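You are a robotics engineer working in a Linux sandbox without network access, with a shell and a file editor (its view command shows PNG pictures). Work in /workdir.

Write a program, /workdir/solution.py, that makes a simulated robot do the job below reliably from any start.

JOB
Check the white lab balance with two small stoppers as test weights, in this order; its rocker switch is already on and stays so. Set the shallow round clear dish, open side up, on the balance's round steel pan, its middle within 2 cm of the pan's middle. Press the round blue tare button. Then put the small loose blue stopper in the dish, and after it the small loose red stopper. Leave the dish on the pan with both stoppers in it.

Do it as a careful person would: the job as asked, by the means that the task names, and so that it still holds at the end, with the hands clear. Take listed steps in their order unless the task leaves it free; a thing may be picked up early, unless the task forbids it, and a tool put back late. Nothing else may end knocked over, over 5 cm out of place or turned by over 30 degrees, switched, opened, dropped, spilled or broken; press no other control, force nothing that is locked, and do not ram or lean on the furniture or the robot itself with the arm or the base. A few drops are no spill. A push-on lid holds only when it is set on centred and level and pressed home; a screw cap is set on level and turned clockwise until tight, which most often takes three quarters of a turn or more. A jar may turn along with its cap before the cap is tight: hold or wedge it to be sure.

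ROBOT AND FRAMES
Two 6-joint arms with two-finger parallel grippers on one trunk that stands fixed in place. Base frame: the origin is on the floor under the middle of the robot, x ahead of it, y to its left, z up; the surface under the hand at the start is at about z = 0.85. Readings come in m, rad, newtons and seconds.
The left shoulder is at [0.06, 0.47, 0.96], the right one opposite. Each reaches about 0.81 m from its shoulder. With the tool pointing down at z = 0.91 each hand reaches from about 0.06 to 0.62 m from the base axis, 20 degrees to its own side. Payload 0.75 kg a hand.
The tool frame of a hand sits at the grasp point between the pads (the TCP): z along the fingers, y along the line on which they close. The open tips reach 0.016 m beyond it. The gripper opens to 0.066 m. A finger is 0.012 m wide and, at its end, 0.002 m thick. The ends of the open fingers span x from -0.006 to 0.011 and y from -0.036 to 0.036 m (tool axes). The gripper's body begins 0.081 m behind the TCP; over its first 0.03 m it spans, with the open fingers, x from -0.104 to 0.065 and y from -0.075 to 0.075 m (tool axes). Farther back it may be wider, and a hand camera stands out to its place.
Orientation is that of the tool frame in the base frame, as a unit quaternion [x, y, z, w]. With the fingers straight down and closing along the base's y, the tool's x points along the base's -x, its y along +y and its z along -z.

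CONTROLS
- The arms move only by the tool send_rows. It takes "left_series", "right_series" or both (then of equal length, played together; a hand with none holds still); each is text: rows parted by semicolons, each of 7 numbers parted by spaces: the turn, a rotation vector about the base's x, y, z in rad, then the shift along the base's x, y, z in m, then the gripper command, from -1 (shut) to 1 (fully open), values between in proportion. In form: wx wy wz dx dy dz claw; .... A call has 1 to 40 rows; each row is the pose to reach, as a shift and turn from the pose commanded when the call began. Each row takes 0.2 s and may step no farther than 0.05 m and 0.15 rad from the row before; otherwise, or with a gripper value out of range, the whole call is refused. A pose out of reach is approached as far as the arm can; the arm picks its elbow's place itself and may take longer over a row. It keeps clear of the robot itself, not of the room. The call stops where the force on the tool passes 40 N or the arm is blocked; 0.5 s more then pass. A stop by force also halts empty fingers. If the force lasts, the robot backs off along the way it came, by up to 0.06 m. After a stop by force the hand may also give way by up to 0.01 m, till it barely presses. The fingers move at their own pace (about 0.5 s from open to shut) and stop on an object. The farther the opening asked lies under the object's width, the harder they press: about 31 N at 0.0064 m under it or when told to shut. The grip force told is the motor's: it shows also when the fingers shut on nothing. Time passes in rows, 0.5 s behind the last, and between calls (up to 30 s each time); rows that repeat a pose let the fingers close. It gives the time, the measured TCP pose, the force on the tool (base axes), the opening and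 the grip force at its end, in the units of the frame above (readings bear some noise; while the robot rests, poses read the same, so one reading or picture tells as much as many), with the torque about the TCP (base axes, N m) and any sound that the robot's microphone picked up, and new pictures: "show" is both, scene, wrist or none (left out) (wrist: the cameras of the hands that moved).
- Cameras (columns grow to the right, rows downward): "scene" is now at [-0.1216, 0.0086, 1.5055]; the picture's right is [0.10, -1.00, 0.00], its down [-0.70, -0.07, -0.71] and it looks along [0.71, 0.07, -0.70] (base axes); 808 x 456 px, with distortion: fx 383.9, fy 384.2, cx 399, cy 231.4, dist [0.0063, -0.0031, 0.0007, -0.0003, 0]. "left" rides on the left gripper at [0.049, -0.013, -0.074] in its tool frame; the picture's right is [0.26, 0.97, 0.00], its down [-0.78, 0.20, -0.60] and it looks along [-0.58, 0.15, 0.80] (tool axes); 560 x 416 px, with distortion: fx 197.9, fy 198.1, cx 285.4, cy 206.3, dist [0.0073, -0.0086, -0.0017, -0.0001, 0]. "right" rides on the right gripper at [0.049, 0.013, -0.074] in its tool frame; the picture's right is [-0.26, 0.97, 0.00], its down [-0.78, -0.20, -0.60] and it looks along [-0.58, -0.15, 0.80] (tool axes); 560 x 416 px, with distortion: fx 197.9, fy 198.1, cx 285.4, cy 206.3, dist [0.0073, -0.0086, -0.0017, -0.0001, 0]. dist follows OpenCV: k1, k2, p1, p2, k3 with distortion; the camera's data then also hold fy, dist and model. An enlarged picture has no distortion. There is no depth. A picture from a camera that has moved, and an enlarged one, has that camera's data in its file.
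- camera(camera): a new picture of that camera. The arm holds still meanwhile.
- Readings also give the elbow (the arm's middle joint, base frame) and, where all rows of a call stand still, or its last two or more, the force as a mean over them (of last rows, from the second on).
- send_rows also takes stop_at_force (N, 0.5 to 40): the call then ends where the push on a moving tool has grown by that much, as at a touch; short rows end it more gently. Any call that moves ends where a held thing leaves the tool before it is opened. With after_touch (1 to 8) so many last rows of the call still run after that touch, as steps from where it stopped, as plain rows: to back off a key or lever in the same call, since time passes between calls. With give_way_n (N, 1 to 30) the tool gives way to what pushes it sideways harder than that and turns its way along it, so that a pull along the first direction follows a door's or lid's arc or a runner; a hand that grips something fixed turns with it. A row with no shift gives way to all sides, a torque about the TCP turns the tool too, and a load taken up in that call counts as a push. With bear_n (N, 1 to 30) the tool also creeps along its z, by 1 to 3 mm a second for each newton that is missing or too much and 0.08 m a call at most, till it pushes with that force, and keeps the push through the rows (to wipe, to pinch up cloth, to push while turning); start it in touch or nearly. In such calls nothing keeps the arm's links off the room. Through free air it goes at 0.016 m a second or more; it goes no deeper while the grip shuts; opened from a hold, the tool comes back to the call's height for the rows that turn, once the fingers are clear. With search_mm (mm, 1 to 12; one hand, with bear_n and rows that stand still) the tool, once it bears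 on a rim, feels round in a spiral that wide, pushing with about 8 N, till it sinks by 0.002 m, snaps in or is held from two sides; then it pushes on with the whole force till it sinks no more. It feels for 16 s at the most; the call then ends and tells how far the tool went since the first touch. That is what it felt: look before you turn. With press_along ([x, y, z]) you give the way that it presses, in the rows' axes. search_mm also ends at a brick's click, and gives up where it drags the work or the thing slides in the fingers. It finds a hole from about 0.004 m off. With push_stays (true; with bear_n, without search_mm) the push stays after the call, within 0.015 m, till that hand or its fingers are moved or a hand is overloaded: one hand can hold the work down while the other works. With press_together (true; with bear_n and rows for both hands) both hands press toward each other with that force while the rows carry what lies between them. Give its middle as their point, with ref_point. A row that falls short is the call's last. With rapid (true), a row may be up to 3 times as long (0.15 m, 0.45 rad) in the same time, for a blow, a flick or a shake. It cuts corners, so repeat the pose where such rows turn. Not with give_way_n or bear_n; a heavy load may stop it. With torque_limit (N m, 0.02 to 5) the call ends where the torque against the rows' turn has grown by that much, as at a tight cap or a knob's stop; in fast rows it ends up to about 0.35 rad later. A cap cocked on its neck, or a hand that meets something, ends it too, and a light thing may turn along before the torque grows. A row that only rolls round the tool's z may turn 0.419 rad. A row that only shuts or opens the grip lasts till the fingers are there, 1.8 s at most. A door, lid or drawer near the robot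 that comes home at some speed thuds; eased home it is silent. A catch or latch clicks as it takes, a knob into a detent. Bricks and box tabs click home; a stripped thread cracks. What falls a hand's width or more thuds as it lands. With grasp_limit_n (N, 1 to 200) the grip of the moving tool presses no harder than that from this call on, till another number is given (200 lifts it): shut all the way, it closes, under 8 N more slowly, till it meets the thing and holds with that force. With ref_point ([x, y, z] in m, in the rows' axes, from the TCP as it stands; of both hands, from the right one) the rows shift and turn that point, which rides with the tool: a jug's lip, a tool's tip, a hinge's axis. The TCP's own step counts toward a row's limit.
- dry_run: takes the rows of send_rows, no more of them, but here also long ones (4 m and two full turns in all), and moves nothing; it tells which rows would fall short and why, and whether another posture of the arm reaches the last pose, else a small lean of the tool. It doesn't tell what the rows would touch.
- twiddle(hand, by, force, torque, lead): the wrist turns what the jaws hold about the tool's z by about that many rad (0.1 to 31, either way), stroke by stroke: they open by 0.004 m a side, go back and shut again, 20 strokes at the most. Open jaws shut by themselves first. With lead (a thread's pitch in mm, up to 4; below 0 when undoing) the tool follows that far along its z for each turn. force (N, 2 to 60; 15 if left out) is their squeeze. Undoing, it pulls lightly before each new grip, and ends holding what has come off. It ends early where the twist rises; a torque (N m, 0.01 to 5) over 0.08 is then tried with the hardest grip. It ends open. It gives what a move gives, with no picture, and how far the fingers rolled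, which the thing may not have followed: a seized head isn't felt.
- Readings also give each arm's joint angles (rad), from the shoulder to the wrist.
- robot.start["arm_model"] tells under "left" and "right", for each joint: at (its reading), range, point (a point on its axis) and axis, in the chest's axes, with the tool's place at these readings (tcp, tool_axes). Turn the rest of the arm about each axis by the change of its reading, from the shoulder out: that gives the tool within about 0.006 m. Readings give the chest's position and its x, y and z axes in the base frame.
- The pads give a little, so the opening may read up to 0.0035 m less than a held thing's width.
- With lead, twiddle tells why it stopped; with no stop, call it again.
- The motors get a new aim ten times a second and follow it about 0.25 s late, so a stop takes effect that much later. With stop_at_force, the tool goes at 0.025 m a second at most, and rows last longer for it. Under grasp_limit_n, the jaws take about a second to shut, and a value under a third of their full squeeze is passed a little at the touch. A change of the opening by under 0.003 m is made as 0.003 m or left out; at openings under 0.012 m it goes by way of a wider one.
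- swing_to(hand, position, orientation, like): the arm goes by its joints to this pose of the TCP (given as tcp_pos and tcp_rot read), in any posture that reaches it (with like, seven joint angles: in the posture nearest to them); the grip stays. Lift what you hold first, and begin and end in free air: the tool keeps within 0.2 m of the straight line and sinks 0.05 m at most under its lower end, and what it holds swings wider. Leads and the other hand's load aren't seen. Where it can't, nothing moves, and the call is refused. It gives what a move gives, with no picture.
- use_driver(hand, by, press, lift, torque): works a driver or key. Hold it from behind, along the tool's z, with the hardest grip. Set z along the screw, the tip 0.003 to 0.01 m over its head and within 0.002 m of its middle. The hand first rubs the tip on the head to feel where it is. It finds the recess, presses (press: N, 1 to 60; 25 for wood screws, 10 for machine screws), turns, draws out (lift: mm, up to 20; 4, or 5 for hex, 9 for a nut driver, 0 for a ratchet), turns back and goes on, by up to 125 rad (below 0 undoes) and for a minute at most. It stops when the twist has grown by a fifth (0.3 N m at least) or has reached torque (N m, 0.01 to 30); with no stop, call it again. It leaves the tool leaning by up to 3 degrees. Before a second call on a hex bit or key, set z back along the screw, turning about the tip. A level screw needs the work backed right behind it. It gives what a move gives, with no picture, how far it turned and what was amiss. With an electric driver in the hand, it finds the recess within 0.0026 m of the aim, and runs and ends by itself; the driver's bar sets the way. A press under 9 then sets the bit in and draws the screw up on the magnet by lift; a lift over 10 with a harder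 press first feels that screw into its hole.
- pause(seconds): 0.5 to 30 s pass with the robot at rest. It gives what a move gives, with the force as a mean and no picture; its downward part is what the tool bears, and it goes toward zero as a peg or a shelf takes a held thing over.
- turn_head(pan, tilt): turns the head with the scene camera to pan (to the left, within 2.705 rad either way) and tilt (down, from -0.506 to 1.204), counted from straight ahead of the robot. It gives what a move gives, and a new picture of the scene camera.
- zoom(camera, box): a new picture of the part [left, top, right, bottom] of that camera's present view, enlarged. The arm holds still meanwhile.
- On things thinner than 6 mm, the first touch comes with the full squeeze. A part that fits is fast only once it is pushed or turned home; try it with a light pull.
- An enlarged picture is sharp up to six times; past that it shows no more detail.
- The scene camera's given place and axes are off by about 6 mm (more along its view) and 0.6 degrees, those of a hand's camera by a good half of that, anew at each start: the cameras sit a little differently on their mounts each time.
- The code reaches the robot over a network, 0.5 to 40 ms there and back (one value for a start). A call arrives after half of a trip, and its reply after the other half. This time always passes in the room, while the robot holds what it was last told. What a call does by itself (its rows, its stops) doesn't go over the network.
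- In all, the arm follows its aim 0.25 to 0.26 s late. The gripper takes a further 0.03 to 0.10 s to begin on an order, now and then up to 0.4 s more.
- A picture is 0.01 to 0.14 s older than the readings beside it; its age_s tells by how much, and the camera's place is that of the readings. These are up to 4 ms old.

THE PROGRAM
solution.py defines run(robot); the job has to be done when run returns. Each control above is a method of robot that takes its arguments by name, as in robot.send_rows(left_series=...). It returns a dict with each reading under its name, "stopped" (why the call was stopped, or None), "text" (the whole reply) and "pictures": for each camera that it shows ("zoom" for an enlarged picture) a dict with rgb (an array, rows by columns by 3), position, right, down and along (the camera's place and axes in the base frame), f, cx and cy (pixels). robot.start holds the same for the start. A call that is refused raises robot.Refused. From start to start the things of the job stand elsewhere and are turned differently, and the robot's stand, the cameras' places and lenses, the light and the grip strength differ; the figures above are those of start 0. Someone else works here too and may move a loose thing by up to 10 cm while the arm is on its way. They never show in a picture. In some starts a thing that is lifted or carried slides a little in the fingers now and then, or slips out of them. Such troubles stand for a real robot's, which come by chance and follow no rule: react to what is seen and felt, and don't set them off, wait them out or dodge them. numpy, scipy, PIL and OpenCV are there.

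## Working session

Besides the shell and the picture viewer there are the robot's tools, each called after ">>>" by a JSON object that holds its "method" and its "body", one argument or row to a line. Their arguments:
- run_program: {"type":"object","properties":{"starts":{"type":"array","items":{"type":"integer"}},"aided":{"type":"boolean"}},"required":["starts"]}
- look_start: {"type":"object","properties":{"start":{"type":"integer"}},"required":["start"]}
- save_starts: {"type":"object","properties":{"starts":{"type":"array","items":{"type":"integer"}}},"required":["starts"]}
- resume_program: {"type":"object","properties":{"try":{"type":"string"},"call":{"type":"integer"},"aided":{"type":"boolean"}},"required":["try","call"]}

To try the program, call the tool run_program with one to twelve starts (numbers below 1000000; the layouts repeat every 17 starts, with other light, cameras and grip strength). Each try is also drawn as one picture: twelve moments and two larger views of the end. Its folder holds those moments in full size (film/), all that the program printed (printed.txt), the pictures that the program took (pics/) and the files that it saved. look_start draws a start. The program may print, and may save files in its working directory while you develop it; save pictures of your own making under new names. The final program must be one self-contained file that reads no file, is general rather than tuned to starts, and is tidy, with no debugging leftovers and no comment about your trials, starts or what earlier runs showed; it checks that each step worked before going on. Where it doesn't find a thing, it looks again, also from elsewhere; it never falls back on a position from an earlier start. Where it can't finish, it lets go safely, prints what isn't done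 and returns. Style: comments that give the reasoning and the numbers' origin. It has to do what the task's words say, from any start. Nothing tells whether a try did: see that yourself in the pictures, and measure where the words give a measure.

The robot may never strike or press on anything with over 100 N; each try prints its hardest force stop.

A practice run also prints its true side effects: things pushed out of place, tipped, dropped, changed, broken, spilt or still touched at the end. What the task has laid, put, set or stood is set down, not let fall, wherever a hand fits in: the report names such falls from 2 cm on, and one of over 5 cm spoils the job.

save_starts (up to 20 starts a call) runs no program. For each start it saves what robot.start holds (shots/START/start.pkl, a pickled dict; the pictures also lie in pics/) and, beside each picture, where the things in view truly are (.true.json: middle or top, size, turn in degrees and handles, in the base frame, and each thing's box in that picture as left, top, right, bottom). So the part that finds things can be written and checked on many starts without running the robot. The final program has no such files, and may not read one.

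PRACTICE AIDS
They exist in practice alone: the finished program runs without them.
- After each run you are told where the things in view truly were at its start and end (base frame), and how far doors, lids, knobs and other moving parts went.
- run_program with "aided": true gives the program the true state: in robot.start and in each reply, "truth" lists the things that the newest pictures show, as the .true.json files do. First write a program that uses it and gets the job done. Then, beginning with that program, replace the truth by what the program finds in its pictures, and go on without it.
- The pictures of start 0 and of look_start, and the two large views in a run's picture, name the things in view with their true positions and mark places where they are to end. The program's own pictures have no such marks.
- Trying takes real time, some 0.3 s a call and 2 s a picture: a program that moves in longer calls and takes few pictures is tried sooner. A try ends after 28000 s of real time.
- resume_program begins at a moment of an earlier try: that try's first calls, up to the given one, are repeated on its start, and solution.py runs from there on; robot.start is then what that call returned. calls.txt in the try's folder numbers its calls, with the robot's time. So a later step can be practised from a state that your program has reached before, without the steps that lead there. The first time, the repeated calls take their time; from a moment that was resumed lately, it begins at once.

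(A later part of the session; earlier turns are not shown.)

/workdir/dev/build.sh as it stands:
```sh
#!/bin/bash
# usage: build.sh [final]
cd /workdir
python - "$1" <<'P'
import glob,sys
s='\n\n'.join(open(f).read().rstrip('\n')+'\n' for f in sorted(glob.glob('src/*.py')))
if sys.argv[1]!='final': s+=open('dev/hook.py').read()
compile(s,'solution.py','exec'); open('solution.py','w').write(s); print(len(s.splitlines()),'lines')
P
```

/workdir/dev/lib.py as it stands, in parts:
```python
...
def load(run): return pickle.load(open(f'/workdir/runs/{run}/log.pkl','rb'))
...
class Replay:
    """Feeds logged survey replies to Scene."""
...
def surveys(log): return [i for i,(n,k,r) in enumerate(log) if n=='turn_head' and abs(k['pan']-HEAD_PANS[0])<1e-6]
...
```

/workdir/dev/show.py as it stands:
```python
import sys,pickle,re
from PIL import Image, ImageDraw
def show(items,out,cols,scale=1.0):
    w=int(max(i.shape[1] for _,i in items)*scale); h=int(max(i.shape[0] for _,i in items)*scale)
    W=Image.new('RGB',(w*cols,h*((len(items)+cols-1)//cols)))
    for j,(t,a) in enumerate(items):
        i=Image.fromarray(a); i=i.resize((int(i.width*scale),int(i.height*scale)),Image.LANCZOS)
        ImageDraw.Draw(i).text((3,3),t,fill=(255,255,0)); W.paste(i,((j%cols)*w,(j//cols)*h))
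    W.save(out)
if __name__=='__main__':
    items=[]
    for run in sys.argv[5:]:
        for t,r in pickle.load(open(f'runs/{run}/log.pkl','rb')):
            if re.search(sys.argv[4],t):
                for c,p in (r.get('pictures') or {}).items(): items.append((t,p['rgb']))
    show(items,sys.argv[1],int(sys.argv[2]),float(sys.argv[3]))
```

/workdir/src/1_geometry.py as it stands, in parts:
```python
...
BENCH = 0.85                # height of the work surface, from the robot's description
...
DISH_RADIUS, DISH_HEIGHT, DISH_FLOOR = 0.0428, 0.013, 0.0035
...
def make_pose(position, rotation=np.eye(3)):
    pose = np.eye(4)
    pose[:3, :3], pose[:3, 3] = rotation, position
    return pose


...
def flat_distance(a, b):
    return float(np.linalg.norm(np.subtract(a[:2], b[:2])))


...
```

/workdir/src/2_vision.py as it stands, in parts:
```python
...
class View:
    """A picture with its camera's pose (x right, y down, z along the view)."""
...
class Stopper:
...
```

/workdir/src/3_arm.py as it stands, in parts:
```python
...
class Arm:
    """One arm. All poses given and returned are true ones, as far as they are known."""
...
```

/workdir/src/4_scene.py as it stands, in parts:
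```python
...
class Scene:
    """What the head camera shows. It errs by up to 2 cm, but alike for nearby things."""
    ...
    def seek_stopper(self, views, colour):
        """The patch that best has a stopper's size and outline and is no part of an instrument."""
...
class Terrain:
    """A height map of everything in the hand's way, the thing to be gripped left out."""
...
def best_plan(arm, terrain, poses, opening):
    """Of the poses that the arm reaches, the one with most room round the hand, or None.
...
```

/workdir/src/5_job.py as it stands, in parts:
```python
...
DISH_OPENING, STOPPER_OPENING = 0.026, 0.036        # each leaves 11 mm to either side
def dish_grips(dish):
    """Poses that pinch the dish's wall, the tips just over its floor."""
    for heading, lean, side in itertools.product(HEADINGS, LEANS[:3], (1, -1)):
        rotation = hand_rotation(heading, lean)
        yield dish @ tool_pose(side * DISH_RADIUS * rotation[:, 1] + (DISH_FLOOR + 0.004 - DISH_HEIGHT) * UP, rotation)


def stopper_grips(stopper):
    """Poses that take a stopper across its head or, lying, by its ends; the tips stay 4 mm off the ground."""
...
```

>>> {"method": "run_program", "body": {
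  "starts": [7,5,16],
  "aided": true
}}

```text
start 7: the program ran to its end; ended at 229 s after 170 calls; force stops 0; side effects: none; picture: runs/014_start7/film.png
truly, at the start (base frame, m): petri dish middle [0.286, 0.183, 0.857], turned 169.0 degrees; balance pan top [0.62, 0.26, 0.913], turned -90.0 degrees; balance tare button middle [0.51, 0.226, 0.904], slid to -0.0 (shut 0.0, open 0.002); spare stopper middle [0.375, -0.175, 0.859], turned -87.0 degrees; spare stopper middle [0.438, 0.345, 0.859], turned -1.0 degrees; colorimeter read button middle [0.51, -0.461, 0.912], slid to -0.0 (shut 0.0, open 0.002); colorimeter filter dial middle [0.514, -0.516, 0.921], turned to 0.0 degrees (shut 0.0, open 110.0); colorimeter zero button middle [0.51, -0.423, 0.912], slid to -0.0 (shut 0.0, open 0.002); colorimeter power switch middle [0.479, -0.52, 0.881], turned to -9.0 degrees (shut -9.0, open 9.0); block heater temperature dial middle [0.468, -0.308, 0.883], turned to 0.0 degrees (shut 0.0, open 110.0); cream colorimeter middle [0.575, -0.475, 0.88], turned -90.0 degrees; colorimeter lid middle [0.619, -0.435, 0.96], turned to -0.0 degrees (shut 0.0, open 100.0); vortex mixer mode dial middle [0.478, -0.647, 0.883], turned to 50.0 degrees (shut 0.0, open 100.0); vortex mixer speed dial middle [0.478, -0.702, 0.883], turned to 0.0 degrees (shut 0.0, open 140.0); vortex mixer middle [0.565, -0.675, 0.893], turned -90.0 degrees; block heater timer button middle [0.477, -0.228, 0.878], slid to -0.0 (shut 0.0, open 0.002)
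truly, at the end (base frame, m): petri dish middle [0.622, 0.264, 0.92], turned -155.0 degrees; balance pan top [0.62, 0.26, 0.913], turned -90.0 degrees; balance tare button middle [0.51, 0.226, 0.904], slid to -0.0 (shut 0.0, open 0.002); spare stopper middle [0.636, 0.261, 0.926], turned -5.0 degrees; spare stopper middle [0.607, 0.266, 0.926], turned 8.0 degrees; colorimeter filter dial middle [0.514, -0.516, 0.921], turned to 0.0 degrees (shut 0.0, open 110.0); colorimeter read button middle [0.51, -0.461, 0.912], slid to -0.0 (shut 0.0, open 0.002); colorimeter zero button middle [0.51, -0.423, 0.912], slid to -0.0 (shut 0.0, open 0.002); colorimeter power switch middle [0.479, -0.52, 0.881], turned to -9.0 degrees (shut -9.0, open 9.0); block heater temperature dial middle [0.468, -0.308, 0.883], turned to 0.0 degrees (shut 0.0, open 110.0); vortex mixer mode dial middle [0.478, -0.647, 0.883], turned to 50.0 degrees (shut 0.0, open 100.0); colorimeter lid middle [0.619, -0.435, 0.96], turned to -0.0 degrees (shut 0.0, open 100.0); cream colorimeter middle [0.575, -0.475, 0.88], turned -90.0 degrees; vortex mixer cup middle [0.577, -0.675, 0.951], slid to -0.0 (shut 0.0, open 0.003); vortex mixer speed dial middle [0.478, -0.702, 0.883], turned to 0.0 degrees (shut 0.0, open 140.0); block heater timer button middle [0.477, -0.228, 0.878], slid to -0.0 (shut 0.0, open 0.002)
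truly, parts that move: balance tare button slides from 0 (shut) to 2 (open) mm: -0 at the start, -0 to 2.5 on the way, -0 at the end; colorimeter read button slides from 0 (shut) to 2 (open) mm: -0 at the start, -0 to -0 on the way, -0 at the end; colorimeter filter dial turns from 0 (shut) to 110 (open) degrees: 0 at the start, 0 to 0 on the way, 0 at the end; colorimeter zero button slides from 0 (shut) to 2 (open) mm: -0 at the start, -0 to -0 on the way, -0 at the end; colorimeter power switch turns from -9 (shut) to 9 (open) degrees: -9 at the start, -9 to -9 on the way, -9 at the end; block heater temperature dial turns from 0 (shut) to 110 (open) degrees: 0 at the start, 0 to 0 on the way, 0 at the end; colorimeter lid turns from 0 (shut) to 100 (open) degrees: -0 at the start, -0 to -0 on the way, -0 at the end; vortex mixer mode dial turns from 0 (shut) to 100 (open) degrees: 50 at the start, 50 to 50 on the way, 50 at the end
faults [('drop', 1, 'g[0]>0.55', 0.28), ('drop', 4, 'g[0]>0.55', 0.4)]
Setback: injected drop
Setback: injected drop
Setback: the blue stopper is not where it was
Done.

start 5: the program ran to its end; ended at 268 s after 196 calls; force stops 0; side effects: none; picture: runs/014_start5/film.png
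truly, at the start (base frame, m): petri dish middle [0.304, 0.208, 0.857], turned 37.0 degrees; balance pan top [0.62, 0.26, 0.913], turned -90.0 degrees; balance tare button middle [0.51, 0.226, 0.904], slid to -0.0 (shut 0.0, open 0.002); spare stopper middle [0.305, -0.041, 0.859], turned 165.0 degrees; spare stopper middle [0.325, 0.09, 0.859], turned -77.0 degrees; glass thermometer middle [0.41, -0.005, 0.854], turned 0.0 degrees; hotplate stir dial middle [0.488, -0.055, 0.9], turned to 0.0 degrees (shut 0.0, open 180.0); hotplate heat dial middle [0.488, 0.035, 0.9], turned to 270.0 degrees (shut 270.0, open 0.0); block heater power switch middle [0.477, -0.184, 0.878], turned to -9.0 degrees (shut -9.0, open 9.0); balance power switch middle [0.51, 0.195, 0.903], turned to 9.0 degrees (shut -9.0, open 9.0); block heater timer button middle [0.477, -0.228, 0.878], slid to -0.0 (shut 0.0, open 0.002); block heater temperature dial middle [0.468, -0.308, 0.883], turned to 0.0 degrees (shut 0.0, open 110.0); hotplate middle [0.63, -0.01, 0.9], turned -90.0 degrees; lab balance middle [0.585, 0.26, 0.878], turned -90.0 degrees; balance pan middle [0.62, 0.26, 0.907], turned -90.0 degrees; block heater middle [0.57, -0.25, 0.91], turned -90.0 degrees
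truly, at the end (base frame, m): petri dish middle [0.624, 0.265, 0.92], turned 54.0 degrees; balance pan top [0.621, 0.259, 0.913], turned -90.0 degrees; balance tare button middle [0.51, 0.226, 0.904], slid to -0.0 (shut 0.0, open 0.002); spare stopper middle [0.636, 0.262, 0.924], turned 71.0 degrees; spare stopper middle [0.611, 0.26, 0.926], turned -27.0 degrees; colorimeter filter dial middle [0.514, -0.516, 0.921], turned to 0.0 degrees (shut 0.0, open 110.0); colorimeter read button middle [0.51, -0.461, 0.912], slid to -0.0 (shut 0.0, open 0.002); colorimeter zero button middle [0.51, -0.423, 0.912], slid to -0.0 (shut 0.0, open 0.002); colorimeter power switch middle [0.478, -0.52, 0.881], turned to -9.0 degrees (shut -9.0, open 9.0); block heater temperature dial middle [0.468, -0.308, 0.883], turned to 0.0 degrees (shut 0.0, open 110.0); vortex mixer mode dial middle [0.477, -0.648, 0.883], turned to 50.0 degrees (shut 0.0, open 100.0); colorimeter lid middle [0.619, -0.435, 0.96], turned to -0.0 degrees (shut 0.0, open 100.0); cream colorimeter middle [0.575, -0.475, 0.88], turned -90.0 degrees; vortex mixer speed dial middle [0.477, -0.703, 0.883], turned to 0.0 degrees (shut 0.0, open 140.0); vortex mixer cup middle [0.577, -0.675, 0.951], slid to -0.0 (shut 0.0, open 0.003); block heater timer button middle [0.477, -0.228, 0.878], slid to -0.0 (shut 0.0, open 0.002)
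truly, parts that move: balance tare button slides from 0 (shut) to 2 (open) mm: -0 at the start, -0 to 2.5 on the way, -0 at the end; hotplate stir dial turns from 0 (shut) to 180 (open) degrees: 0 at the start, 0 to 0 on the way, 0 at the end; hotplate heat dial turns from 270 (shut) to 0 (open) degrees: 270 at the start, 270 to 270 on the way, 270 at the end; block heater power switch turns from -9 (shut) to 9 (open) degrees: -9 at the start, -9 to -9 on the way, -9 at the end; balance power switch turns from -9 (shut) to 9 (open) degrees: 9 at the start, 9 to 9 on the way, 9 at the end; block heater timer button slides from 0 (shut) to 2 (open) mm: -0 at the start, -0 to -0 on the way, -0 at the end; block heater temperature dial turns from 0 (shut) to 110 (open) degrees: 0 at the start, 0 to 0 on the way, 0 at the end; colorimeter lid turns from 0 (shut) to 100 (open) degrees: -0 at the start, -0 to -0 on the way, -0 at the end
faults [('abort', 2, 'g[0]>0.55', 0.9), ('drop', 3, 'g[0]>0.55', 0.45), ('drop', 5, 'g[0]>0.55', 0.7)]
Setback: injected abort
Setback: injected drop
Setback: the blue stopper is not where it was
Setback: the blue stopper is not where it was
Setback: injected drop
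Done.

start 16: the program ran to its end; ended at 199 s after 146 calls; force stops 0; side effects: none; picture: runs/014_start16/film.png
truly, at the start (base frame, m): petri dish middle [0.341, 0.146, 0.857], turned -147.0 degrees; balance pan top [0.62, 0.26, 0.913], turned -90.0 degrees; balance tare button middle [0.51, 0.226, 0.904], slid to -0.0 (shut 0.0, open 0.002); spare stopper middle [0.283, -0.147, 0.859], turned 30.0 degrees; spare stopper middle [0.433, 0.202, 0.859], turned 56.0 degrees; glass thermometer middle [0.41, -0.005, 0.854], turned 0.0 degrees; hotplate stir dial middle [0.488, -0.055, 0.9], turned to 0.0 degrees (shut 0.0, open 180.0); hotplate heat dial middle [0.488, 0.035, 0.9], turned to 270.0 degrees (shut 270.0, open 0.0); block heater power switch middle [0.478, -0.184, 0.878], turned to -9.0 degrees (shut -9.0, open 9.0); block heater timer button middle [0.477, -0.228, 0.878], slid to -0.0 (shut 0.0, open 0.002); balance power switch middle [0.51, 0.195, 0.903], turned to 9.0 degrees (shut -9.0, open 9.0); block heater temperature dial middle [0.468, -0.308, 0.883], turned to 0.0 degrees (shut 0.0, open 110.0); hotplate middle [0.63, -0.01, 0.9], turned -90.0 degrees; block heater middle [0.57, -0.25, 0.91], turned -90.0 degrees; lab balance middle [0.585, 0.26, 0.878], turned -90.0 degrees; balance pan middle [0.62, 0.26, 0.907], turned -90.0 degrees
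truly, at the end (base frame, m): petri dish middle [0.621, 0.257, 0.92], turned -111.0 degrees; balance pan top [0.62, 0.26, 0.913], turned -90.0 degrees; balance tare button middle [0.51, 0.226, 0.904], slid to -0.0 (shut 0.0, open 0.002); spare stopper middle [0.645, 0.25, 0.924], turned -112.0 degrees; spare stopper middle [0.607, 0.257, 0.926], turned 136.0 degrees; colorimeter filter dial middle [0.514, -0.516, 0.921], turned to 0.0 degrees (shut 0.0, open 110.0); colorimeter read button middle [0.51, -0.461, 0.912], slid to -0.0 (shut 0.0, open 0.002); colorimeter zero button middle [0.51, -0.423, 0.912], slid to -0.0 (shut 0.0, open 0.002); colorimeter power switch middle [0.479, -0.52, 0.881], turned to -9.0 degrees (shut -9.0, open 9.0); block heater temperature dial middle [0.468, -0.308, 0.883], turned to 0.0 degrees (shut 0.0, open 110.0); vortex mixer mode dial middle [0.478, -0.647, 0.883], turned to 50.0 degrees (shut 0.0, open 100.0); colorimeter lid middle [0.619, -0.435, 0.96], turned to -0.0 degrees (shut 0.0, open 100.0); cream colorimeter middle [0.575, -0.475, 0.88], turned -90.0 degrees; vortex mixer speed dial middle [0.478, -0.702, 0.883], turned to 0.0 degrees (shut 0.0, open 140.0); vortex mixer cup middle [0.577, -0.675, 0.951], slid to -0.0 (shut 0.0, open 0.003); block heater timer button middle [0.477, -0.228, 0.878], slid to -0.0 (shut 0.0, open 0.002)
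truly, parts that move: balance tare button slides from 0 (shut) to 2 (open) mm: -0 at the start, -0 to 2.5 on the way, -0 at the end; hotplate stir dial turns from 0 (shut) to 180 (open) degrees: 0 at the start, 0 to 0 on the way, 0 at the end; hotplate heat dial turns from 270 (shut) to 0 (open) degrees: 270 at the start, 270 to 270 on the way, 270 at the end; block heater power switch turns from -9 (shut) to 9 (open) degrees: -9 at the start, -9 to -9 on the way, -9 at the end; block heater timer button slides from 0 (shut) to 2 (open) mm: -0 at the start, -0 to -0 on the way, -0 at the end; balance power switch turns from -9 (shut) to 9 (open) degrees: 9 at the start, 9 to 9 on the way, 9 at the end; block heater temperature dial turns from 0 (shut) to 110 (open) degrees: 0 at the start, 0 to 0 on the way, 0 at the end; colorimeter lid turns from 0 (shut) to 100 (open) degrees: -0 at the start, -0 to -0 on the way, -0 at the end
faults [('drop', 1, 'g[0]>0.55', 0.34), ('drop', 3, 'g[0]>0.55', 0.55)]
Setback: injected drop
Setback: injected drop
Done.
```

```bash
cd /workdir && dev/build.sh final && awk 'length>116 {print FILENAME": "FNR": "length}' src/*.py; python -m pyflakes solution.py 2>&1 | head; python - <<'P'
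import re,ast
s=open('solution.py').read(); t=ast.parse(s)
names=set()
for n in ast.walk(t):
    if isinstance(n,(ast.FunctionDef,ast.ClassDef)): names.add(n.name)
    if isinstance(n,ast.Name) and isinstance(n.ctx,ast.Store): names.add(n.id)
    if isinstance(n,ast.Attribute) and isinstance(n.ctx,ast.Store): names.add(n.attr)
print([n for n in names if len(re.findall(r'\b'+n+r'\b',s))<2])
print([n.name for n in ast.walk(t) if isinstance(n,(ast.FunctionDef,ast.ClassDef)) and not ast.get_docstring(n)])
P
```

```text
1356 lines
src/4_scene.py: 83: 120
src/4_scene.py: 114: 117
src/4_scene.py: 183: 117
src/5_job.py: 14: 119
src/5_job.py: 284: 122
python3.13: No module named pyflakes
[]
['make_pose', 'unit', 'flat_distance', 'within', 'sample', 'blob_middle', 'Stopper', 'on_finger', 'drawn_back', 'Push', 'Plan', 'Job', 'run', '__init__', 'origin', 'project', 'ray', 'on_level', 'shows', 'lying', 'fit', '__init__', 'joints', 'width', 'force', 'read_pose', 'pose', 'tip', 'pose_at', 'heading_to', 'set_opening', '__init__', 'complete', 'pan', 'in_dish', 'seek_balance', '__init__', 'merit', '__init__', 'survey', 'sight_balance', 'sight_dish', 'sight_stopper', 'over_button', 'place_dish', 'press_tare', 'check_held', 'load', 'misses', 'posed', 'misses', 'raise_ring']
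```

```bash
cd /workdir && cat > /tmp/t11.py <<'P'
exec(open('/workdir/dev/lib.py').read())
log,views=load('014_start5')
class R: pass
r=R(); r.start=log[0][2]; L,Rt=Arm(r,'left'),Arm(r,'right')
s=Scene(Replay(log,surveys(log)[0])); s.dish=None; s.stoppers={}; s.views=[]
T=Terrain(s,None)
ys=np.arange(0.48,-0.33,-0.04)
print('     ',' '.join('%5d'%round(y*100) for y in ys))
for x in (0.46,0.42,0.38,0.34,0.30,0.26,0.22,0.18):
    row=[]
    for y in ys:
        d=best_plan(L,T,dish_grips(make_pose([x,y,BENCH+DISH_HEIGHT])),DISH_OPENING) if -0.17<y<0.37 and x<0.44 else 0
        st=Stopper(make_pose([x,y,BENCH+0.013]),0)
        a=best_plan(L,T,stopper_grips(st),STOPPER_OPENING) if y>-0.22 else None; b=best_plan(Rt,T,stopper_grips(st),STOPPER_OPENING) if y<0.15 else None
        f=lambda p,c: '.' if p is None else ' ' if p==0 else c if p.gap>0 else c.lower()
        row.append('  '+f(d,'D')+f(a,'L')+f(b,'R'))
    print('%.2f '%x,' '.join(row),flush=True)
P
time python /tmp/t11.py
```

```text
         48    44    40    36    32    28    24    20    16    12     8     4     0    -4    -8   -12   -16   -20   -24   -28   -32
0.46     L.    L.    L.    L.    L.    L.    L.    L.    L.    L.    Lr    LR    LR    LR    lR    .R    .R    .R    .R    .R    .R
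0.42     L.    L.    L.   DL.   DL.   DL.   DL.   DL.   DL.   DL.   DLR   DLR   DLR   DLR   DLR   ..R   ..R    .R    .R    .R    .R
0.38     L.    L.    L.   DL.   DL.   DL.   DL.   DL.   DL.   DLR   DLR   DLR   DLR   DLR   DLR   DLR   ..R    .R    .R    .R    .R
0.34     L.    L.    L.   DL.   DL.   DL.   DL.   DL.   DL.   DLR   DLR   DLR   DLR   DLR   DLR   DLR   ..R    .R    .R    .R    .R
0.30     L.    L.    L.   DL.   DL.   DL.   DL.   DL.   DL.   DLR   DLR   DLR   DLR   DLR   DLR   DLR   DLR    .R    .R    .R    .R
0.26     L.    L.    L.   DL.   DL.   DL.   DL.   DL.   DL.   DLR   DLR   DLR   DLR   DLR   DLR   DLR   DLR    .R    .R    .R    .R
0.22     L.    L.    L.   DL.   DL.   DL.   DL.   DL.   DL.   DLR   DLR   DLR   DLR   DLR   DLR   DLR   DLR    .R    .R    .R    .R
0.18     L.    L.    L.   DL.   DL.   DL.   DL.   DL.   DL.   DLR   DLR   DLR   DLR   DLR   DLR   DLR   DLR    LR    .R    .R    .R
real	0m17.381s
user	0m17.243s
sys	0m0.220s
```

```bash
cd /workdir && cat > /tmp/t12.py <<'P'
exec(open('/workdir/dev/lib.py').read())
fs=fit_stopper; C=[]
def f2(v,b,n):
    r=fs(v,b,n); C.append((n.round(2).tolist(),round(float(r.misfit)*1000,2))); return r
fit_stopper=f2
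true=[];false=[]
for d in sorted(glob.glob('/workdir/runs/01*')):
    run=d.split('/')[-1]; log,views=load(run)
    sv=surveys(log)
    s=Scene(Replay(log,sv[0])) if run not in('011_start6','012_start3','012_start8') else None
    if s is None: continue
    # all head tiles of this run's first survey and any at other pans
    idx=[i for i,(n,k,r) in enumerate(log) if n=='turn_head']
    seen=set()
    for i in idx:
        pan=log[i][1]['pan']
        if pan in seen: continue
        seen.add(pan)
        T=[x['centre'] for k in (0,1,2) for x in log[i+k][2]['truth'] if 'spare stopper' in x['name']]
        for col in ('blue','red'):
            C.clear(); s.stoppers={}; s.seek_stopper([View(log[i+k][2]['pictures']['zoom']) for k in (1,2)],col)
            for p,m in C:
                (true if min(flat_distance(p,t) for t in T)<0.035 else false).append((m,run,col,p))
print(len(true),np.percentile([t[0] for t in true],[50,90,99,100])); print(sorted(false)[:15])
P
time python /tmp/t12.py
```

```text
130 [0.15 0.2  0.72 0.78]
[]
real	0m13.985s
user	0m12.559s
sys	0m1.558s
```

```bash
cd /workdir && wc -l src/*.py solution.py && cat dev/build.sh && cat src/1_geometry.py src/2_vision.py
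```

```text
   129 src/1_geometry.py
   352 src/2_vision.py
   287 src/3_arm.py
   215 src/4_scene.py
   369 src/5_job.py
  1356 solution.py
  2708 total
#!/bin/bash
# usage: build.sh [final]
cd /workdir
python - "$1" <<'P'
import glob,sys
s='\n\n'.join(open(f).read().rstrip('\n')+'\n' for f in sorted(glob.glob('src/*.py')))
if sys.argv[1]!='final': s+=open('dev/hook.py').read()
compile(s,'solution.py','exec'); open('solution.py','w').write(s); print(len(s.splitlines()),'lines')
P
"""Check the lab balance: dish on the pan, tare, blue stopper in, red stopper in.

The head camera surveys the bench before every step; what it sees decides the next
step, so a thing that was moved or has slipped is simply fetched again. The arms are
soft and their readings are off by degrees, so every grip, press and setting down is
steered by the hand's own camera, against things of known size.

Units: metres, radians, newtons. A pose is a 4 x 4 matrix in the base frame.
"""
import functools
import itertools
import math
from dataclasses import dataclass

import cv2
import numpy as np
from scipy import ndimage
from scipy.spatial.transform import Rotation

# ---------------------------------------------------------------- sizes of the things

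BENCH = 0.85                # height of the work surface, from the robot's description

# The dish is 88 mm wide and 14 mm high. What shows of it is a dark line 1 mm under the
# rim, in the middle of the wall; here that line counts as the rim.
DISH_RADIUS, DISH_HEIGHT, DISH_FLOOR = 0.0428, 0.013, 0.0035

# A stopper is 19 mm long: a 14 mm head with rounded edges on a 9 mm plug. The list
# gives (height, radius) of its outline's corners, from the middle of the head.
STOPPER_OUTLINE = [(0.006, 0.0063), (0.0051, 0.00715), (-0.0051, 0.00715),
                   (-0.006, 0.0063), (-0.0132, 0.0045)]
STOPPER_RADIUS = 0.007

# The balance in its own frame: origin on its top face under the tare button's middle,
# x to its back, y to its left. Rectangles are (x from, x to, y from, y to), measured
# on enlarged pictures of it.
BALANCE_TOP = BENCH + 0.052
BODY = (-0.035, 0.185, -0.056, 0.124)
PANEL = (-0.0275, 0.0393, -0.0509, 0.1194)
DISPLAY = (-0.0136, 0.0218, 0.0197, 0.1118)
BUTTON_TOP = np.array([0.0, 0.0, 0.005])
PAN_TOP = np.array([0.110, 0.034, 0.011])
PAN_RADIUS = 0.058
BALANCE_MIDDLE = np.array([0.06, 0.034, 0.0])

UP = np.array([0.0, 0.0, 1.0])


class Setback(Exception):
    """A step did not work out; the next survey shows how to go on."""


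# ---------------------------------------------------------------- geometry

def turn(vector):
    """Rotation matrix of a rotation vector."""
    return cv2.Rodrigues(np.asarray(vector, float))[0]


def turn_between(start, end):
    """Rotation vector that takes the rotation of one pose to that of another."""
    return Rotation.from_matrix(end[:3, :3] @ start[:3, :3].T).as_rotvec()


def righting(normal):
    """Rotation vector that takes this direction to the vertical."""
    return unit(np.cross(normal, UP)) * math.acos(min(1.0, normal[2]))


def make_pose(position, rotation=np.eye(3)):
    pose = np.eye(4)
    pose[:3, :3], pose[:3, 3] = rotation, position
    return pose


def nudged(pose, shift, spin=(0.0, 0.0, 0.0)):
    """The pose shifted, and turned about its own origin, both in base axes."""
    return make_pose(pose[:3, 3] + shift, turn(spin) @ pose[:3, :3])


def place(pose, points):
    """Points given in a pose's frame, in the base frame."""
    return np.asarray(points) @ pose[:3, :3].T + pose[:3, 3]


def local(pose, points):
    """Points given in the base frame, in a pose's frame."""
    return (np.asarray(points) - pose[:3, 3]) @ pose[:3, :3]


def unit(vectors):
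    return vectors / np.maximum(np.linalg.norm(vectors, axis=-1, keepdims=True), 1e-12)


def flat_distance(a, b):
    return float(np.linalg.norm(np.subtract(a[:2], b[:2])))


def circle(count):
    """Unit vectors round the z axis."""
    angles = np.arange(count) * 2 * math.pi / count
    return np.stack([np.cos(angles), np.sin(angles), np.zeros(count)], axis=1)


def around(point, radius):
    """Points that enclose a level disc."""
    return point + radius * circle(12)


def within(rectangle, points, margin=0.0):
    x0, x1, y0, y1 = rectangle
    x, y = points[..., 0], points[..., 1]
    return (x > x0 - margin) & (x < x1 + margin) & (y > y0 - margin) & (y < y1 + margin)


def corners(rectangle):
    """A rectangle's corners, anticlockwise from above, the first one repeated."""
    x0, x1, y0, y1 = rectangle
    return np.array([[x0, y0, 0], [x1, y0, 0], [x1, y1, 0], [x0, y1, 0], [x0, y0, 0]], float)


def along_lines(lines, count):
    """Points and directions along the sides of polylines, clear of their corners."""
    parts = np.linspace(0.12, 0.88, count)[:, None]
    sides = [(a, b) for line in lines for a, b in zip(line[:-1], line[1:])]
    return (np.vstack([a + parts * (b - a) for a, b in sides]),
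            np.vstack([np.tile(unit(b - a), (count, 1)) for a, b in sides]))


# ---------------------------------------------------------------- pictures

class View:
    """A picture with its camera's pose (x right, y down, z along the view)."""

    def __init__(self, picture):
        self.rgb = picture['rgb']
        self.focal = np.array([picture['f'], picture.get('fy', picture['f'])])
        self.centre = np.array([picture['cx'], picture['cy']])
        if 'dist' in picture:
            lens = np.eye(3)
            lens[:2, :2], lens[:2, 2] = np.diag(self.focal), self.centre
            self.rgb = cv2.undistort(self.rgb, lens, np.asarray(picture['dist'], float))
        axes = np.column_stack([picture[name] for name in ('right', 'down', 'along')])
        self.pose = make_pose(picture['position'], axes)
        self.size = np.array(self.rgb.shape[1::-1])
        # In log brightness an edge has the same contrast in any light; the 12 grey
        # levels added keep the grain of black areas from counting.
        self.light = np.log(self.rgb.astype(np.float32).mean(axis=2) + 12)
        self.clear = np.ones_like(self.light)       # 0 where the robot's fingers are

    @property
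    def origin(self):
        return self.pose[:3, 3]

    def project(self, points):
        seen = local(self.pose, points)
        return seen[..., :2] / np.maximum(seen[..., 2:], 1e-4) * self.focal + self.centre

    def scale(self, points):
        """Pixels per metre at these points."""
        return self.focal[0] / np.maximum(local(self.pose, points)[..., 2], 0.01)

    def ray(self, pixels):
        flat = (np.asarray(pixels, float) - self.centre) / self.focal
        return unit(flat @ self.pose[:3, :2].T + self.pose[:3, 2])

    def on_level(self, pixels, height):
        ray = self.ray(pixels)
        return self.origin + ray * (height - self.origin[2]) / np.minimum(ray[..., 2:], -1e-3)

    def shows(self, pixels):
        return sample(self.clear, pixels, outside='constant') > 0.99

    def hide(self, points):
        """Rule out the part of the picture that the hull of these points covers."""
        pixels = np.clip(self.project(points), -5000, 5000).astype(np.int32)
        cv2.fillConvexPoly(self.clear, cv2.convexHull(pixels), 0.0)


def enlarge(robot, camera, whole, points):
    """A new picture of the part of a camera's whole view that holds these points."""
    pixels = np.clip(whole.project(points), 0, whole.size)
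    low, high = pixels.min(axis=0), pixels.max(axis=0)
    half = whole.size / 2 * np.clip(((high - low) / whole.size).max(), 1 / 6, 1)    # sharp up to 6 times
    middle = np.clip((low + high) / 2, half, whole.size - half)
    box = [round(value) for value in (*(middle - half), *(middle + half))]
    return View(robot.zoom(camera=camera, box=box)['pictures']['zoom'])


def sample(image, pixels, outside='nearest'):
    return ndimage.map_coordinates(image, [pixels[..., 1], pixels[..., 0]], order=1, mode=outside)


def step_strength(profiles):
    """Rise of brightness across an edge; the profiles have two samples per grain."""
    return ndimage.gaussian_filter1d(profiles, 2.0, axis=-1, order=1) * 5


def line_strength(profiles):
    """How much darker a thin line is than both its sides, 3 grains away."""
    smooth = ndimage.gaussian_filter1d(profiles, 1.4, axis=-1)
    return np.minimum(np.roll(smooth, 6, axis=-1), np.roll(smooth, -6, axis=-1)) - smooth


def across(view, points, directions):
    """Pixels of an outline, and its normals to the left of its run as seen."""
    pixels = view.project(points)
    run = unit(view.project(points + 1e-4 * directions) - pixels)
    return pixels, np.stack([run[:, 1], -run[:, 0]], axis=1)


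def fit_outline(view, outline, guess, spread, strength, least, reaches):
    """Move a rigid outline onto the edges that a picture shows near it.

    spread holds how far the guess may be off (three shifts, three turns). reaches are
    the grains searched to either side, round by round; a grain is a pixel, or half a
    millimetre where that is more. Returns the pose and the share of the outline's
    visible points that lie on an edge stronger than `least`.
    """
    points, directions = outline
    change = np.zeros(6)
    for reach in reaches:
        pose = nudged(guess, change[:3], change[3:])
        pixels, normals = across(view, place(pose, points), directions @ pose[:3, :3].T)
        grains = np.maximum(1.0, 0.0005 * view.scale(place(pose, points)))[:, None]
        steps = np.arange(-reach - 3, reach + 3.01, 0.5)
        probes = pixels[:, None] + steps[:, None] * (grains * normals)[:, None]
        sideways = normals[:, None, ::-1] * [1, -1]
        profiles = np.mean([sample(view.light, probes + k * sideways) for k in (-1, 0, 1)], axis=0)
        response = strength(profiles)[:, 6:-6]
        visible = view.shows(pixels + 2 * normals) & view.shows(pixels - 2 * normals)
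        found = visible & (response.max(axis=1) > least)
        if found.sum() < 0.2 * len(points):
            return guess, 0.0
        edges = (pixels + steps[6:-6][response.argmax(axis=1), None] * grains * normals)[found]

        def misses(trial):
            moved = place(nudged(guess, trial[:3], trial[3:]), points[found])
            return ((view.project(moved) - edges) * (normals / grains)[found]).sum(axis=1)

        for _ in range(5):
            # Gauss-Newton with Cauchy weights, so that stray edges lose their say.
            miss = misses(change)
            slopes = np.stack([misses(change + d) - miss for d in np.eye(6) * 1e-5], axis=1) / 1e-5
            weighted = slopes.T / (1 + (miss / max(0.7, reach / 4)) ** 2)
            prior = 1 / np.square(spread)
            change -= np.linalg.solve(weighted @ slopes + np.diag(prior), weighted @ miss + prior * change)
    share = (np.abs(misses(change)) < 1.5).sum() / visible.sum()
    return nudged(guess, change[:3], change[3:]), share


def colour_blobs(view, colour):
    """Outlines (pixels) of the patches of strong blue or red.

    The purity is about 0.5 on stoppers and button, and under 0.25 on the bench, its
    wooden edge and the balance's dark panel. Gloss can bring a stopper's top down to
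    0.25 as well, so each strong patch is also given with the paler colour next to it.
    """
    rgb = cv2.GaussianBlur(view.rgb.astype(np.float32), (0, 0), 0.8)
    # Most of any picture is grey or white, which tells the camera's colour cast.
    cast = np.median((rgb + 1) / (rgb + 1).mean(axis=2, keepdims=True), axis=(0, 1))
    red, green, blue = (rgb / cast).transpose(2, 0, 1)
    strong, weak = (blue, red) if colour == 'blue' else (red, green)
    excess = strong - weak
    purity = excess / (strong + weak + 12)
    cores = purity > 0.34
    outlines = [outline for mask in (cores, ndimage.binary_propagation(cores, mask=purity > 0.17))
                for outline in cv2.findContours(mask.astype(np.uint8), cv2.RETR_EXTERNAL, cv2.CHAIN_APPROX_NONE)[0]]
    blobs = []
    for outline in outlines:
        if len(outline) >= 16:
            # A threshold moves with the light; the steepest fall of colour does not.
            pixels = outline[:, 0].astype(float)
            outward = unit(pixels - pixels.mean(axis=0))
            steps = np.arange(-4.5, 7.51, 0.125) * max(1.0, len(pixels) / 140)
            profiles = sample(excess, pixels[:, None] + steps[:, None] * outward[:, None])
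            slopes = ndimage.gaussian_filter1d(profiles, 5.0, order=1)[:, 24:-24]
            shifts = ndimage.median_filter(steps[24:-24][slopes.argmin(axis=1)], 5, mode='wrap')
            blobs.append((pixels + shifts[:, None] * outward).astype(np.float32))
    return blobs


def blob_middle(blob):
    moments = cv2.moments(cv2.convexHull(blob))
    return np.array([moments['m10'], moments['m01']]) / max(moments['m00'], 1e-6)


def blob_width(view, blob, point):
    """Diameter of a ball at this point that would cover as many pixels."""
    offset = local(view.pose, point)
    slant = offset[2] / np.linalg.norm(offset)
    area = cv2.contourArea(blob)
    return 2 * math.sqrt(max(area * slant, 0.0) / math.pi) * offset[2] / view.focal[0]


# ---------------------------------------------------------------- the balance

# Both rectangles run so that their bright side lies to the left.
BALANCE_EDGES = along_lines([corners(DISPLAY), corners(PANEL)[::-1]], 16)


def standing_balance(pose):
    """A measured pose of the balance, made level and put at its known height."""
    return make_pose([*pose[:2, 3], BALANCE_TOP], turn(math.atan2(pose[1, 0], pose[0, 0]) * UP))


def balance_pattern():
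    """Spots on the balance's top, and whether each is light: display, panel, white body."""
    x, y = np.meshgrid(np.arange(PANEL[0] + 0.003, PANEL[1] + 0.014, 0.005),
                       np.arange(PANEL[2] + 0.004, PANEL[3] - 0.002, 0.008))
    spots = np.stack([x.ravel(), y.ravel(), np.zeros(x.size)], axis=1)
    return spots, (within(DISPLAY, spots) | ~within(PANEL, spots)).astype(float)


def find_balance(view, headings, doubt):
    """Pose of the balance, or None.

    Each blue patch of the right size is tried as the tare button, with the pattern of
    panel and display laid round it at the given headings. doubt is how far the
    camera's own pose may be off (shift, turn).
    """
    spots, lightness = balance_pattern()
    signs = (-1, 0, 1) if doubt[1] > 0.03 else (0,)         # the head's small errors need no search
    candidates = []
    for blob in colour_blobs(view, 'blue'):
        button = view.on_level(blob_middle(blob), BALANCE_TOP + BUTTON_TOP[2] / 2)
        if not 0.010 < blob_width(view, blob, button) < 0.023:
            continue
        for heading, roll, pitch, farther in itertools.product(headings, signs, signs, signs):
            pose = make_pose(button - BUTTON_TOP / 2 + farther * doubt[0] * unit(button - view.origin),
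                             turn([roll * doubt[1], pitch * doubt[1], 0.0]) @ turn(heading * UP))
            pixels = view.project(place(pose, spots))
            seen = view.shows(pixels)
            light = sample(view.light, pixels[seen])
            if seen.mean() > 0.5 and np.ptp(lightness[seen]) > 0 and np.ptp(light) > 0:
                candidates.append((np.corrcoef(light, lightness[seen])[0, 1], pose))
    # From one start alone the outline can catch on the wrong edges, so the best few compete.
    spread = [doubt[0]] * 3 + [doubt[1]] * 2 + [0.1]
    best, best_share = None, 0.75
    for match, start in sorted(candidates, key=lambda candidate: -candidate[0])[:10]:
        if match < 0.5 or best_share > 0.93:
            break
        reach = round(min(12, 0.006 * view.scale(start[:3, 3])))        # 6 mm
        pose, share = fit_outline(view, BALANCE_EDGES, start, spread, step_strength, 0.15,
                                  (reach, reach, reach // 2, 2, 2))
        if share > best_share:
            best, best_share = pose, share
    return best


# ---------------------------------------------------------------- the dish

DISH_RIM = (DISH_RADIUS * circle(120), np.cross(UP, circle(120)))


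def likely_rims(view, guess, extent):
    """The three best places for the rim, in the guess's plane and within `extent` of it."""
    cell = 0.001
    rim = round(DISH_RADIUS / cell)
    half = round(extent / cell)
    steps = np.arange(-half - rim, half + rim + 1) * cell
    grid = place(guess, np.stack(np.broadcast_arrays(steps[:, None], steps, 0.0), axis=-1))
    pixels = view.project(grid)
    blur = max(0.7, 0.3 * cell * view.scale(guess[:3, 3]))
    flat = sample(cv2.GaussianBlur(view.light, (0, 0), blur), pixels)
    lines = cv2.morphologyEx(flat, cv2.MORPH_BLACKHAT, np.ones((5, 5), np.uint8))
    # In its own plane the rim is a circle of known size. Each point of it votes with
    # its darkness, capped so that a few black marks cannot outvote a whole faint ring,
    # less that of the ground 5 mm inside, so that busy areas score nothing.
    lines = np.minimum(cv2.dilate(lines, np.ones((2, 2), np.uint8)), 0.2) * view.shows(pixels)
    kernel = np.zeros((2 * rim + 1, 2 * rim + 1), np.float32)
    for radius, sign in ((rim, 1), (rim - 5, -1)):
        np.add.at(kernel, tuple(np.round(rim + radius * circle(360)[:, :2]).astype(int).T), sign / 360)
    votes = cv2.filter2D(lines.astype(np.float32), -1, kernel)[rim:-rim, rim:-rim]
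    for _ in range(3):
        row, column = np.unravel_index(votes.argmax(), votes.shape)
        yield make_pose(grid[row + rim, column + rim], guess[:3, :3])
        cv2.circle(votes, (int(column), int(row)), 4, -1.0, -1)


def find_dish(view, guesses, extent, doubt):
    """Pose of the middle of the dish's rim, or None. The likeliest guesses come first."""
    spread = [doubt[0]] * 3 + [doubt[1]] * 2 + [0.001]
    best, best_share = None, 0.6
    for guess in guesses:
        for start in likely_rims(view, guess, extent):
            pose, share = fit_outline(view, DISH_RIM, start, spread, line_strength, 0.06, (5, 3, 2, 2))
            if share > best_share:
                best, best_share = pose, share
        if best_share > 0.8:
            break
    return best


# ---------------------------------------------------------------- the stoppers

STOPPER_POINTS = np.vstack([radius * circle(32) + height * UP for height, radius in STOPPER_OUTLINE])


@dataclass
class Stopper:
    pose: np.ndarray        # origin in the middle of the head, z from plug to head
    misfit: float           # how far the seen outline is from the model's, in metres

    @property
    def lying(self):
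        return abs(self.pose[2, 2]) < 0.5

    @property
    def depth(self):
        """How far its lowest point is under the middle of its head."""
        return -(STOPPER_POINTS @ self.pose[2, :3]).min()


def fit_stopper(view, blob, near):
    """The stopper whose outline is this patch; its size tells how far away it is.

    Outlines are compared by their extent in 24 directions. It is tried standing,
    upside down, and lying at eight headings.
    """
    directions = circle(24)[:, :2].T
    extent = (blob @ directions).max(axis=0)

    def fit(rotation, may_spin):
        def posed(trial):
            return make_pose(near + trial[:3], turn(trial[3] * may_spin * UP) @ rotation)

        def misses(trial):
            return (view.project(place(posed(trial), STOPPER_POINTS)) @ directions).max(axis=0) - extent

        change = np.zeros(4)
        for _ in range(6):
            miss = misses(change)
            slopes = np.stack([misses(change + d) - miss for d in np.eye(4) * 1e-5], axis=1) / 1e-5
            weighted = slopes.T / (1 + np.abs(miss))
            step = np.linalg.solve(weighted @ slopes + np.diag([1, 1, 1, 10]), weighted @ miss)
            change -= np.clip(step, [-0.05, -0.05, -0.05, -0.3], [0.05, 0.05, 0.05, 0.3])
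        return Stopper(posed(change), np.abs(misses(change)).mean() / view.scale(near))

    standing = fit(np.eye(3), False)
    if standing.misfit < 0.00015:
        return standing
    others = [fit(turn([math.pi, 0, 0]), False)]
    others += [fit(turn(k * math.pi / 4 * UP) @ turn([0, math.pi / 2, 0]), True) for k in range(8)]
    other = min(others, key=lambda stopper: stopper.misfit)
    return other if other.misfit < 0.6 * standing.misfit else standing


# ---------------------------------------------------------------- the fingers

# In the tool's frame, with y counted outwards from the pad; measured in the hand
# cameras' pictures. The tip's middle lies 3 mm to the camera's side of the TCP.
TIP = np.array([0.003, 0.0, 0.016])
FINGER_EDGES = [[(0.0135, 0.0132, -0.012), (0.0078, 0.001, 0.016)],
                [(0.0078, 0.0, 0.016), (-0.0021, 0.0, 0.016), (-0.015, 0.0035, -0.02)]]
# Two convex pieces that enclose a finger: its pointed end, and its root.
FINGER_PIECES = [[(0.0085, -0.0005, 0.0167), (-0.003, -0.0005, 0.0167), (0.0085, 0.0018, 0.0167),
                  (0.019, 0.002, -0.035), (0.019, 0.0245, -0.035), (-0.02, 0.002, -0.035), (-0.02, 0.0245, -0.035)],
                 [(x, y, z) for x, z in ((0.017, -0.03), (0.028, -0.06), (-0.04, -0.06), (-0.02, -0.03))
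                  for y in (0.002, 0.029)]]


def on_finger(points, side, opening):
    return (np.asarray(points) + [0, opening / 2, 0]) * [1, side, 1]


def find_fingers(view, tool, opening):
    """Where the open fingers appear to be, as a shift from the tool's pose, or None."""
    lines = [on_finger(line, side, opening)[::-side] for side in (-1, 1) for line in FINGER_EDGES]
    points, directions = outline = along_lines(lines, 12)
    # The camera sits up to 8 mm off its place: try all shifts for dark-against-light edges.
    shifts = np.array(list(itertools.product(np.arange(-0.009, 0.0091, 0.001), repeat=3)))
    _, normals = across(view, place(tool, points), directions @ tool[:3, :3].T)
    pixels = view.project(place(tool, points) + shifts[:, None])
    gap = 0.0008 * view.focal[0] / 0.1
    contrast = sample(view.light, pixels + gap * normals) - sample(view.light, pixels - gap * normals)
    guess = nudged(tool, shifts[np.minimum(contrast, 0.6).mean(axis=1).argmax()])
    pose, share = fit_outline(view, outline, guess, [0.004] * 3 + [1e-5] * 3, step_strength, 0.2, (5, 3, 2))
    return local(tool, pose[:3, 3]) if share > 0.6 else None
```

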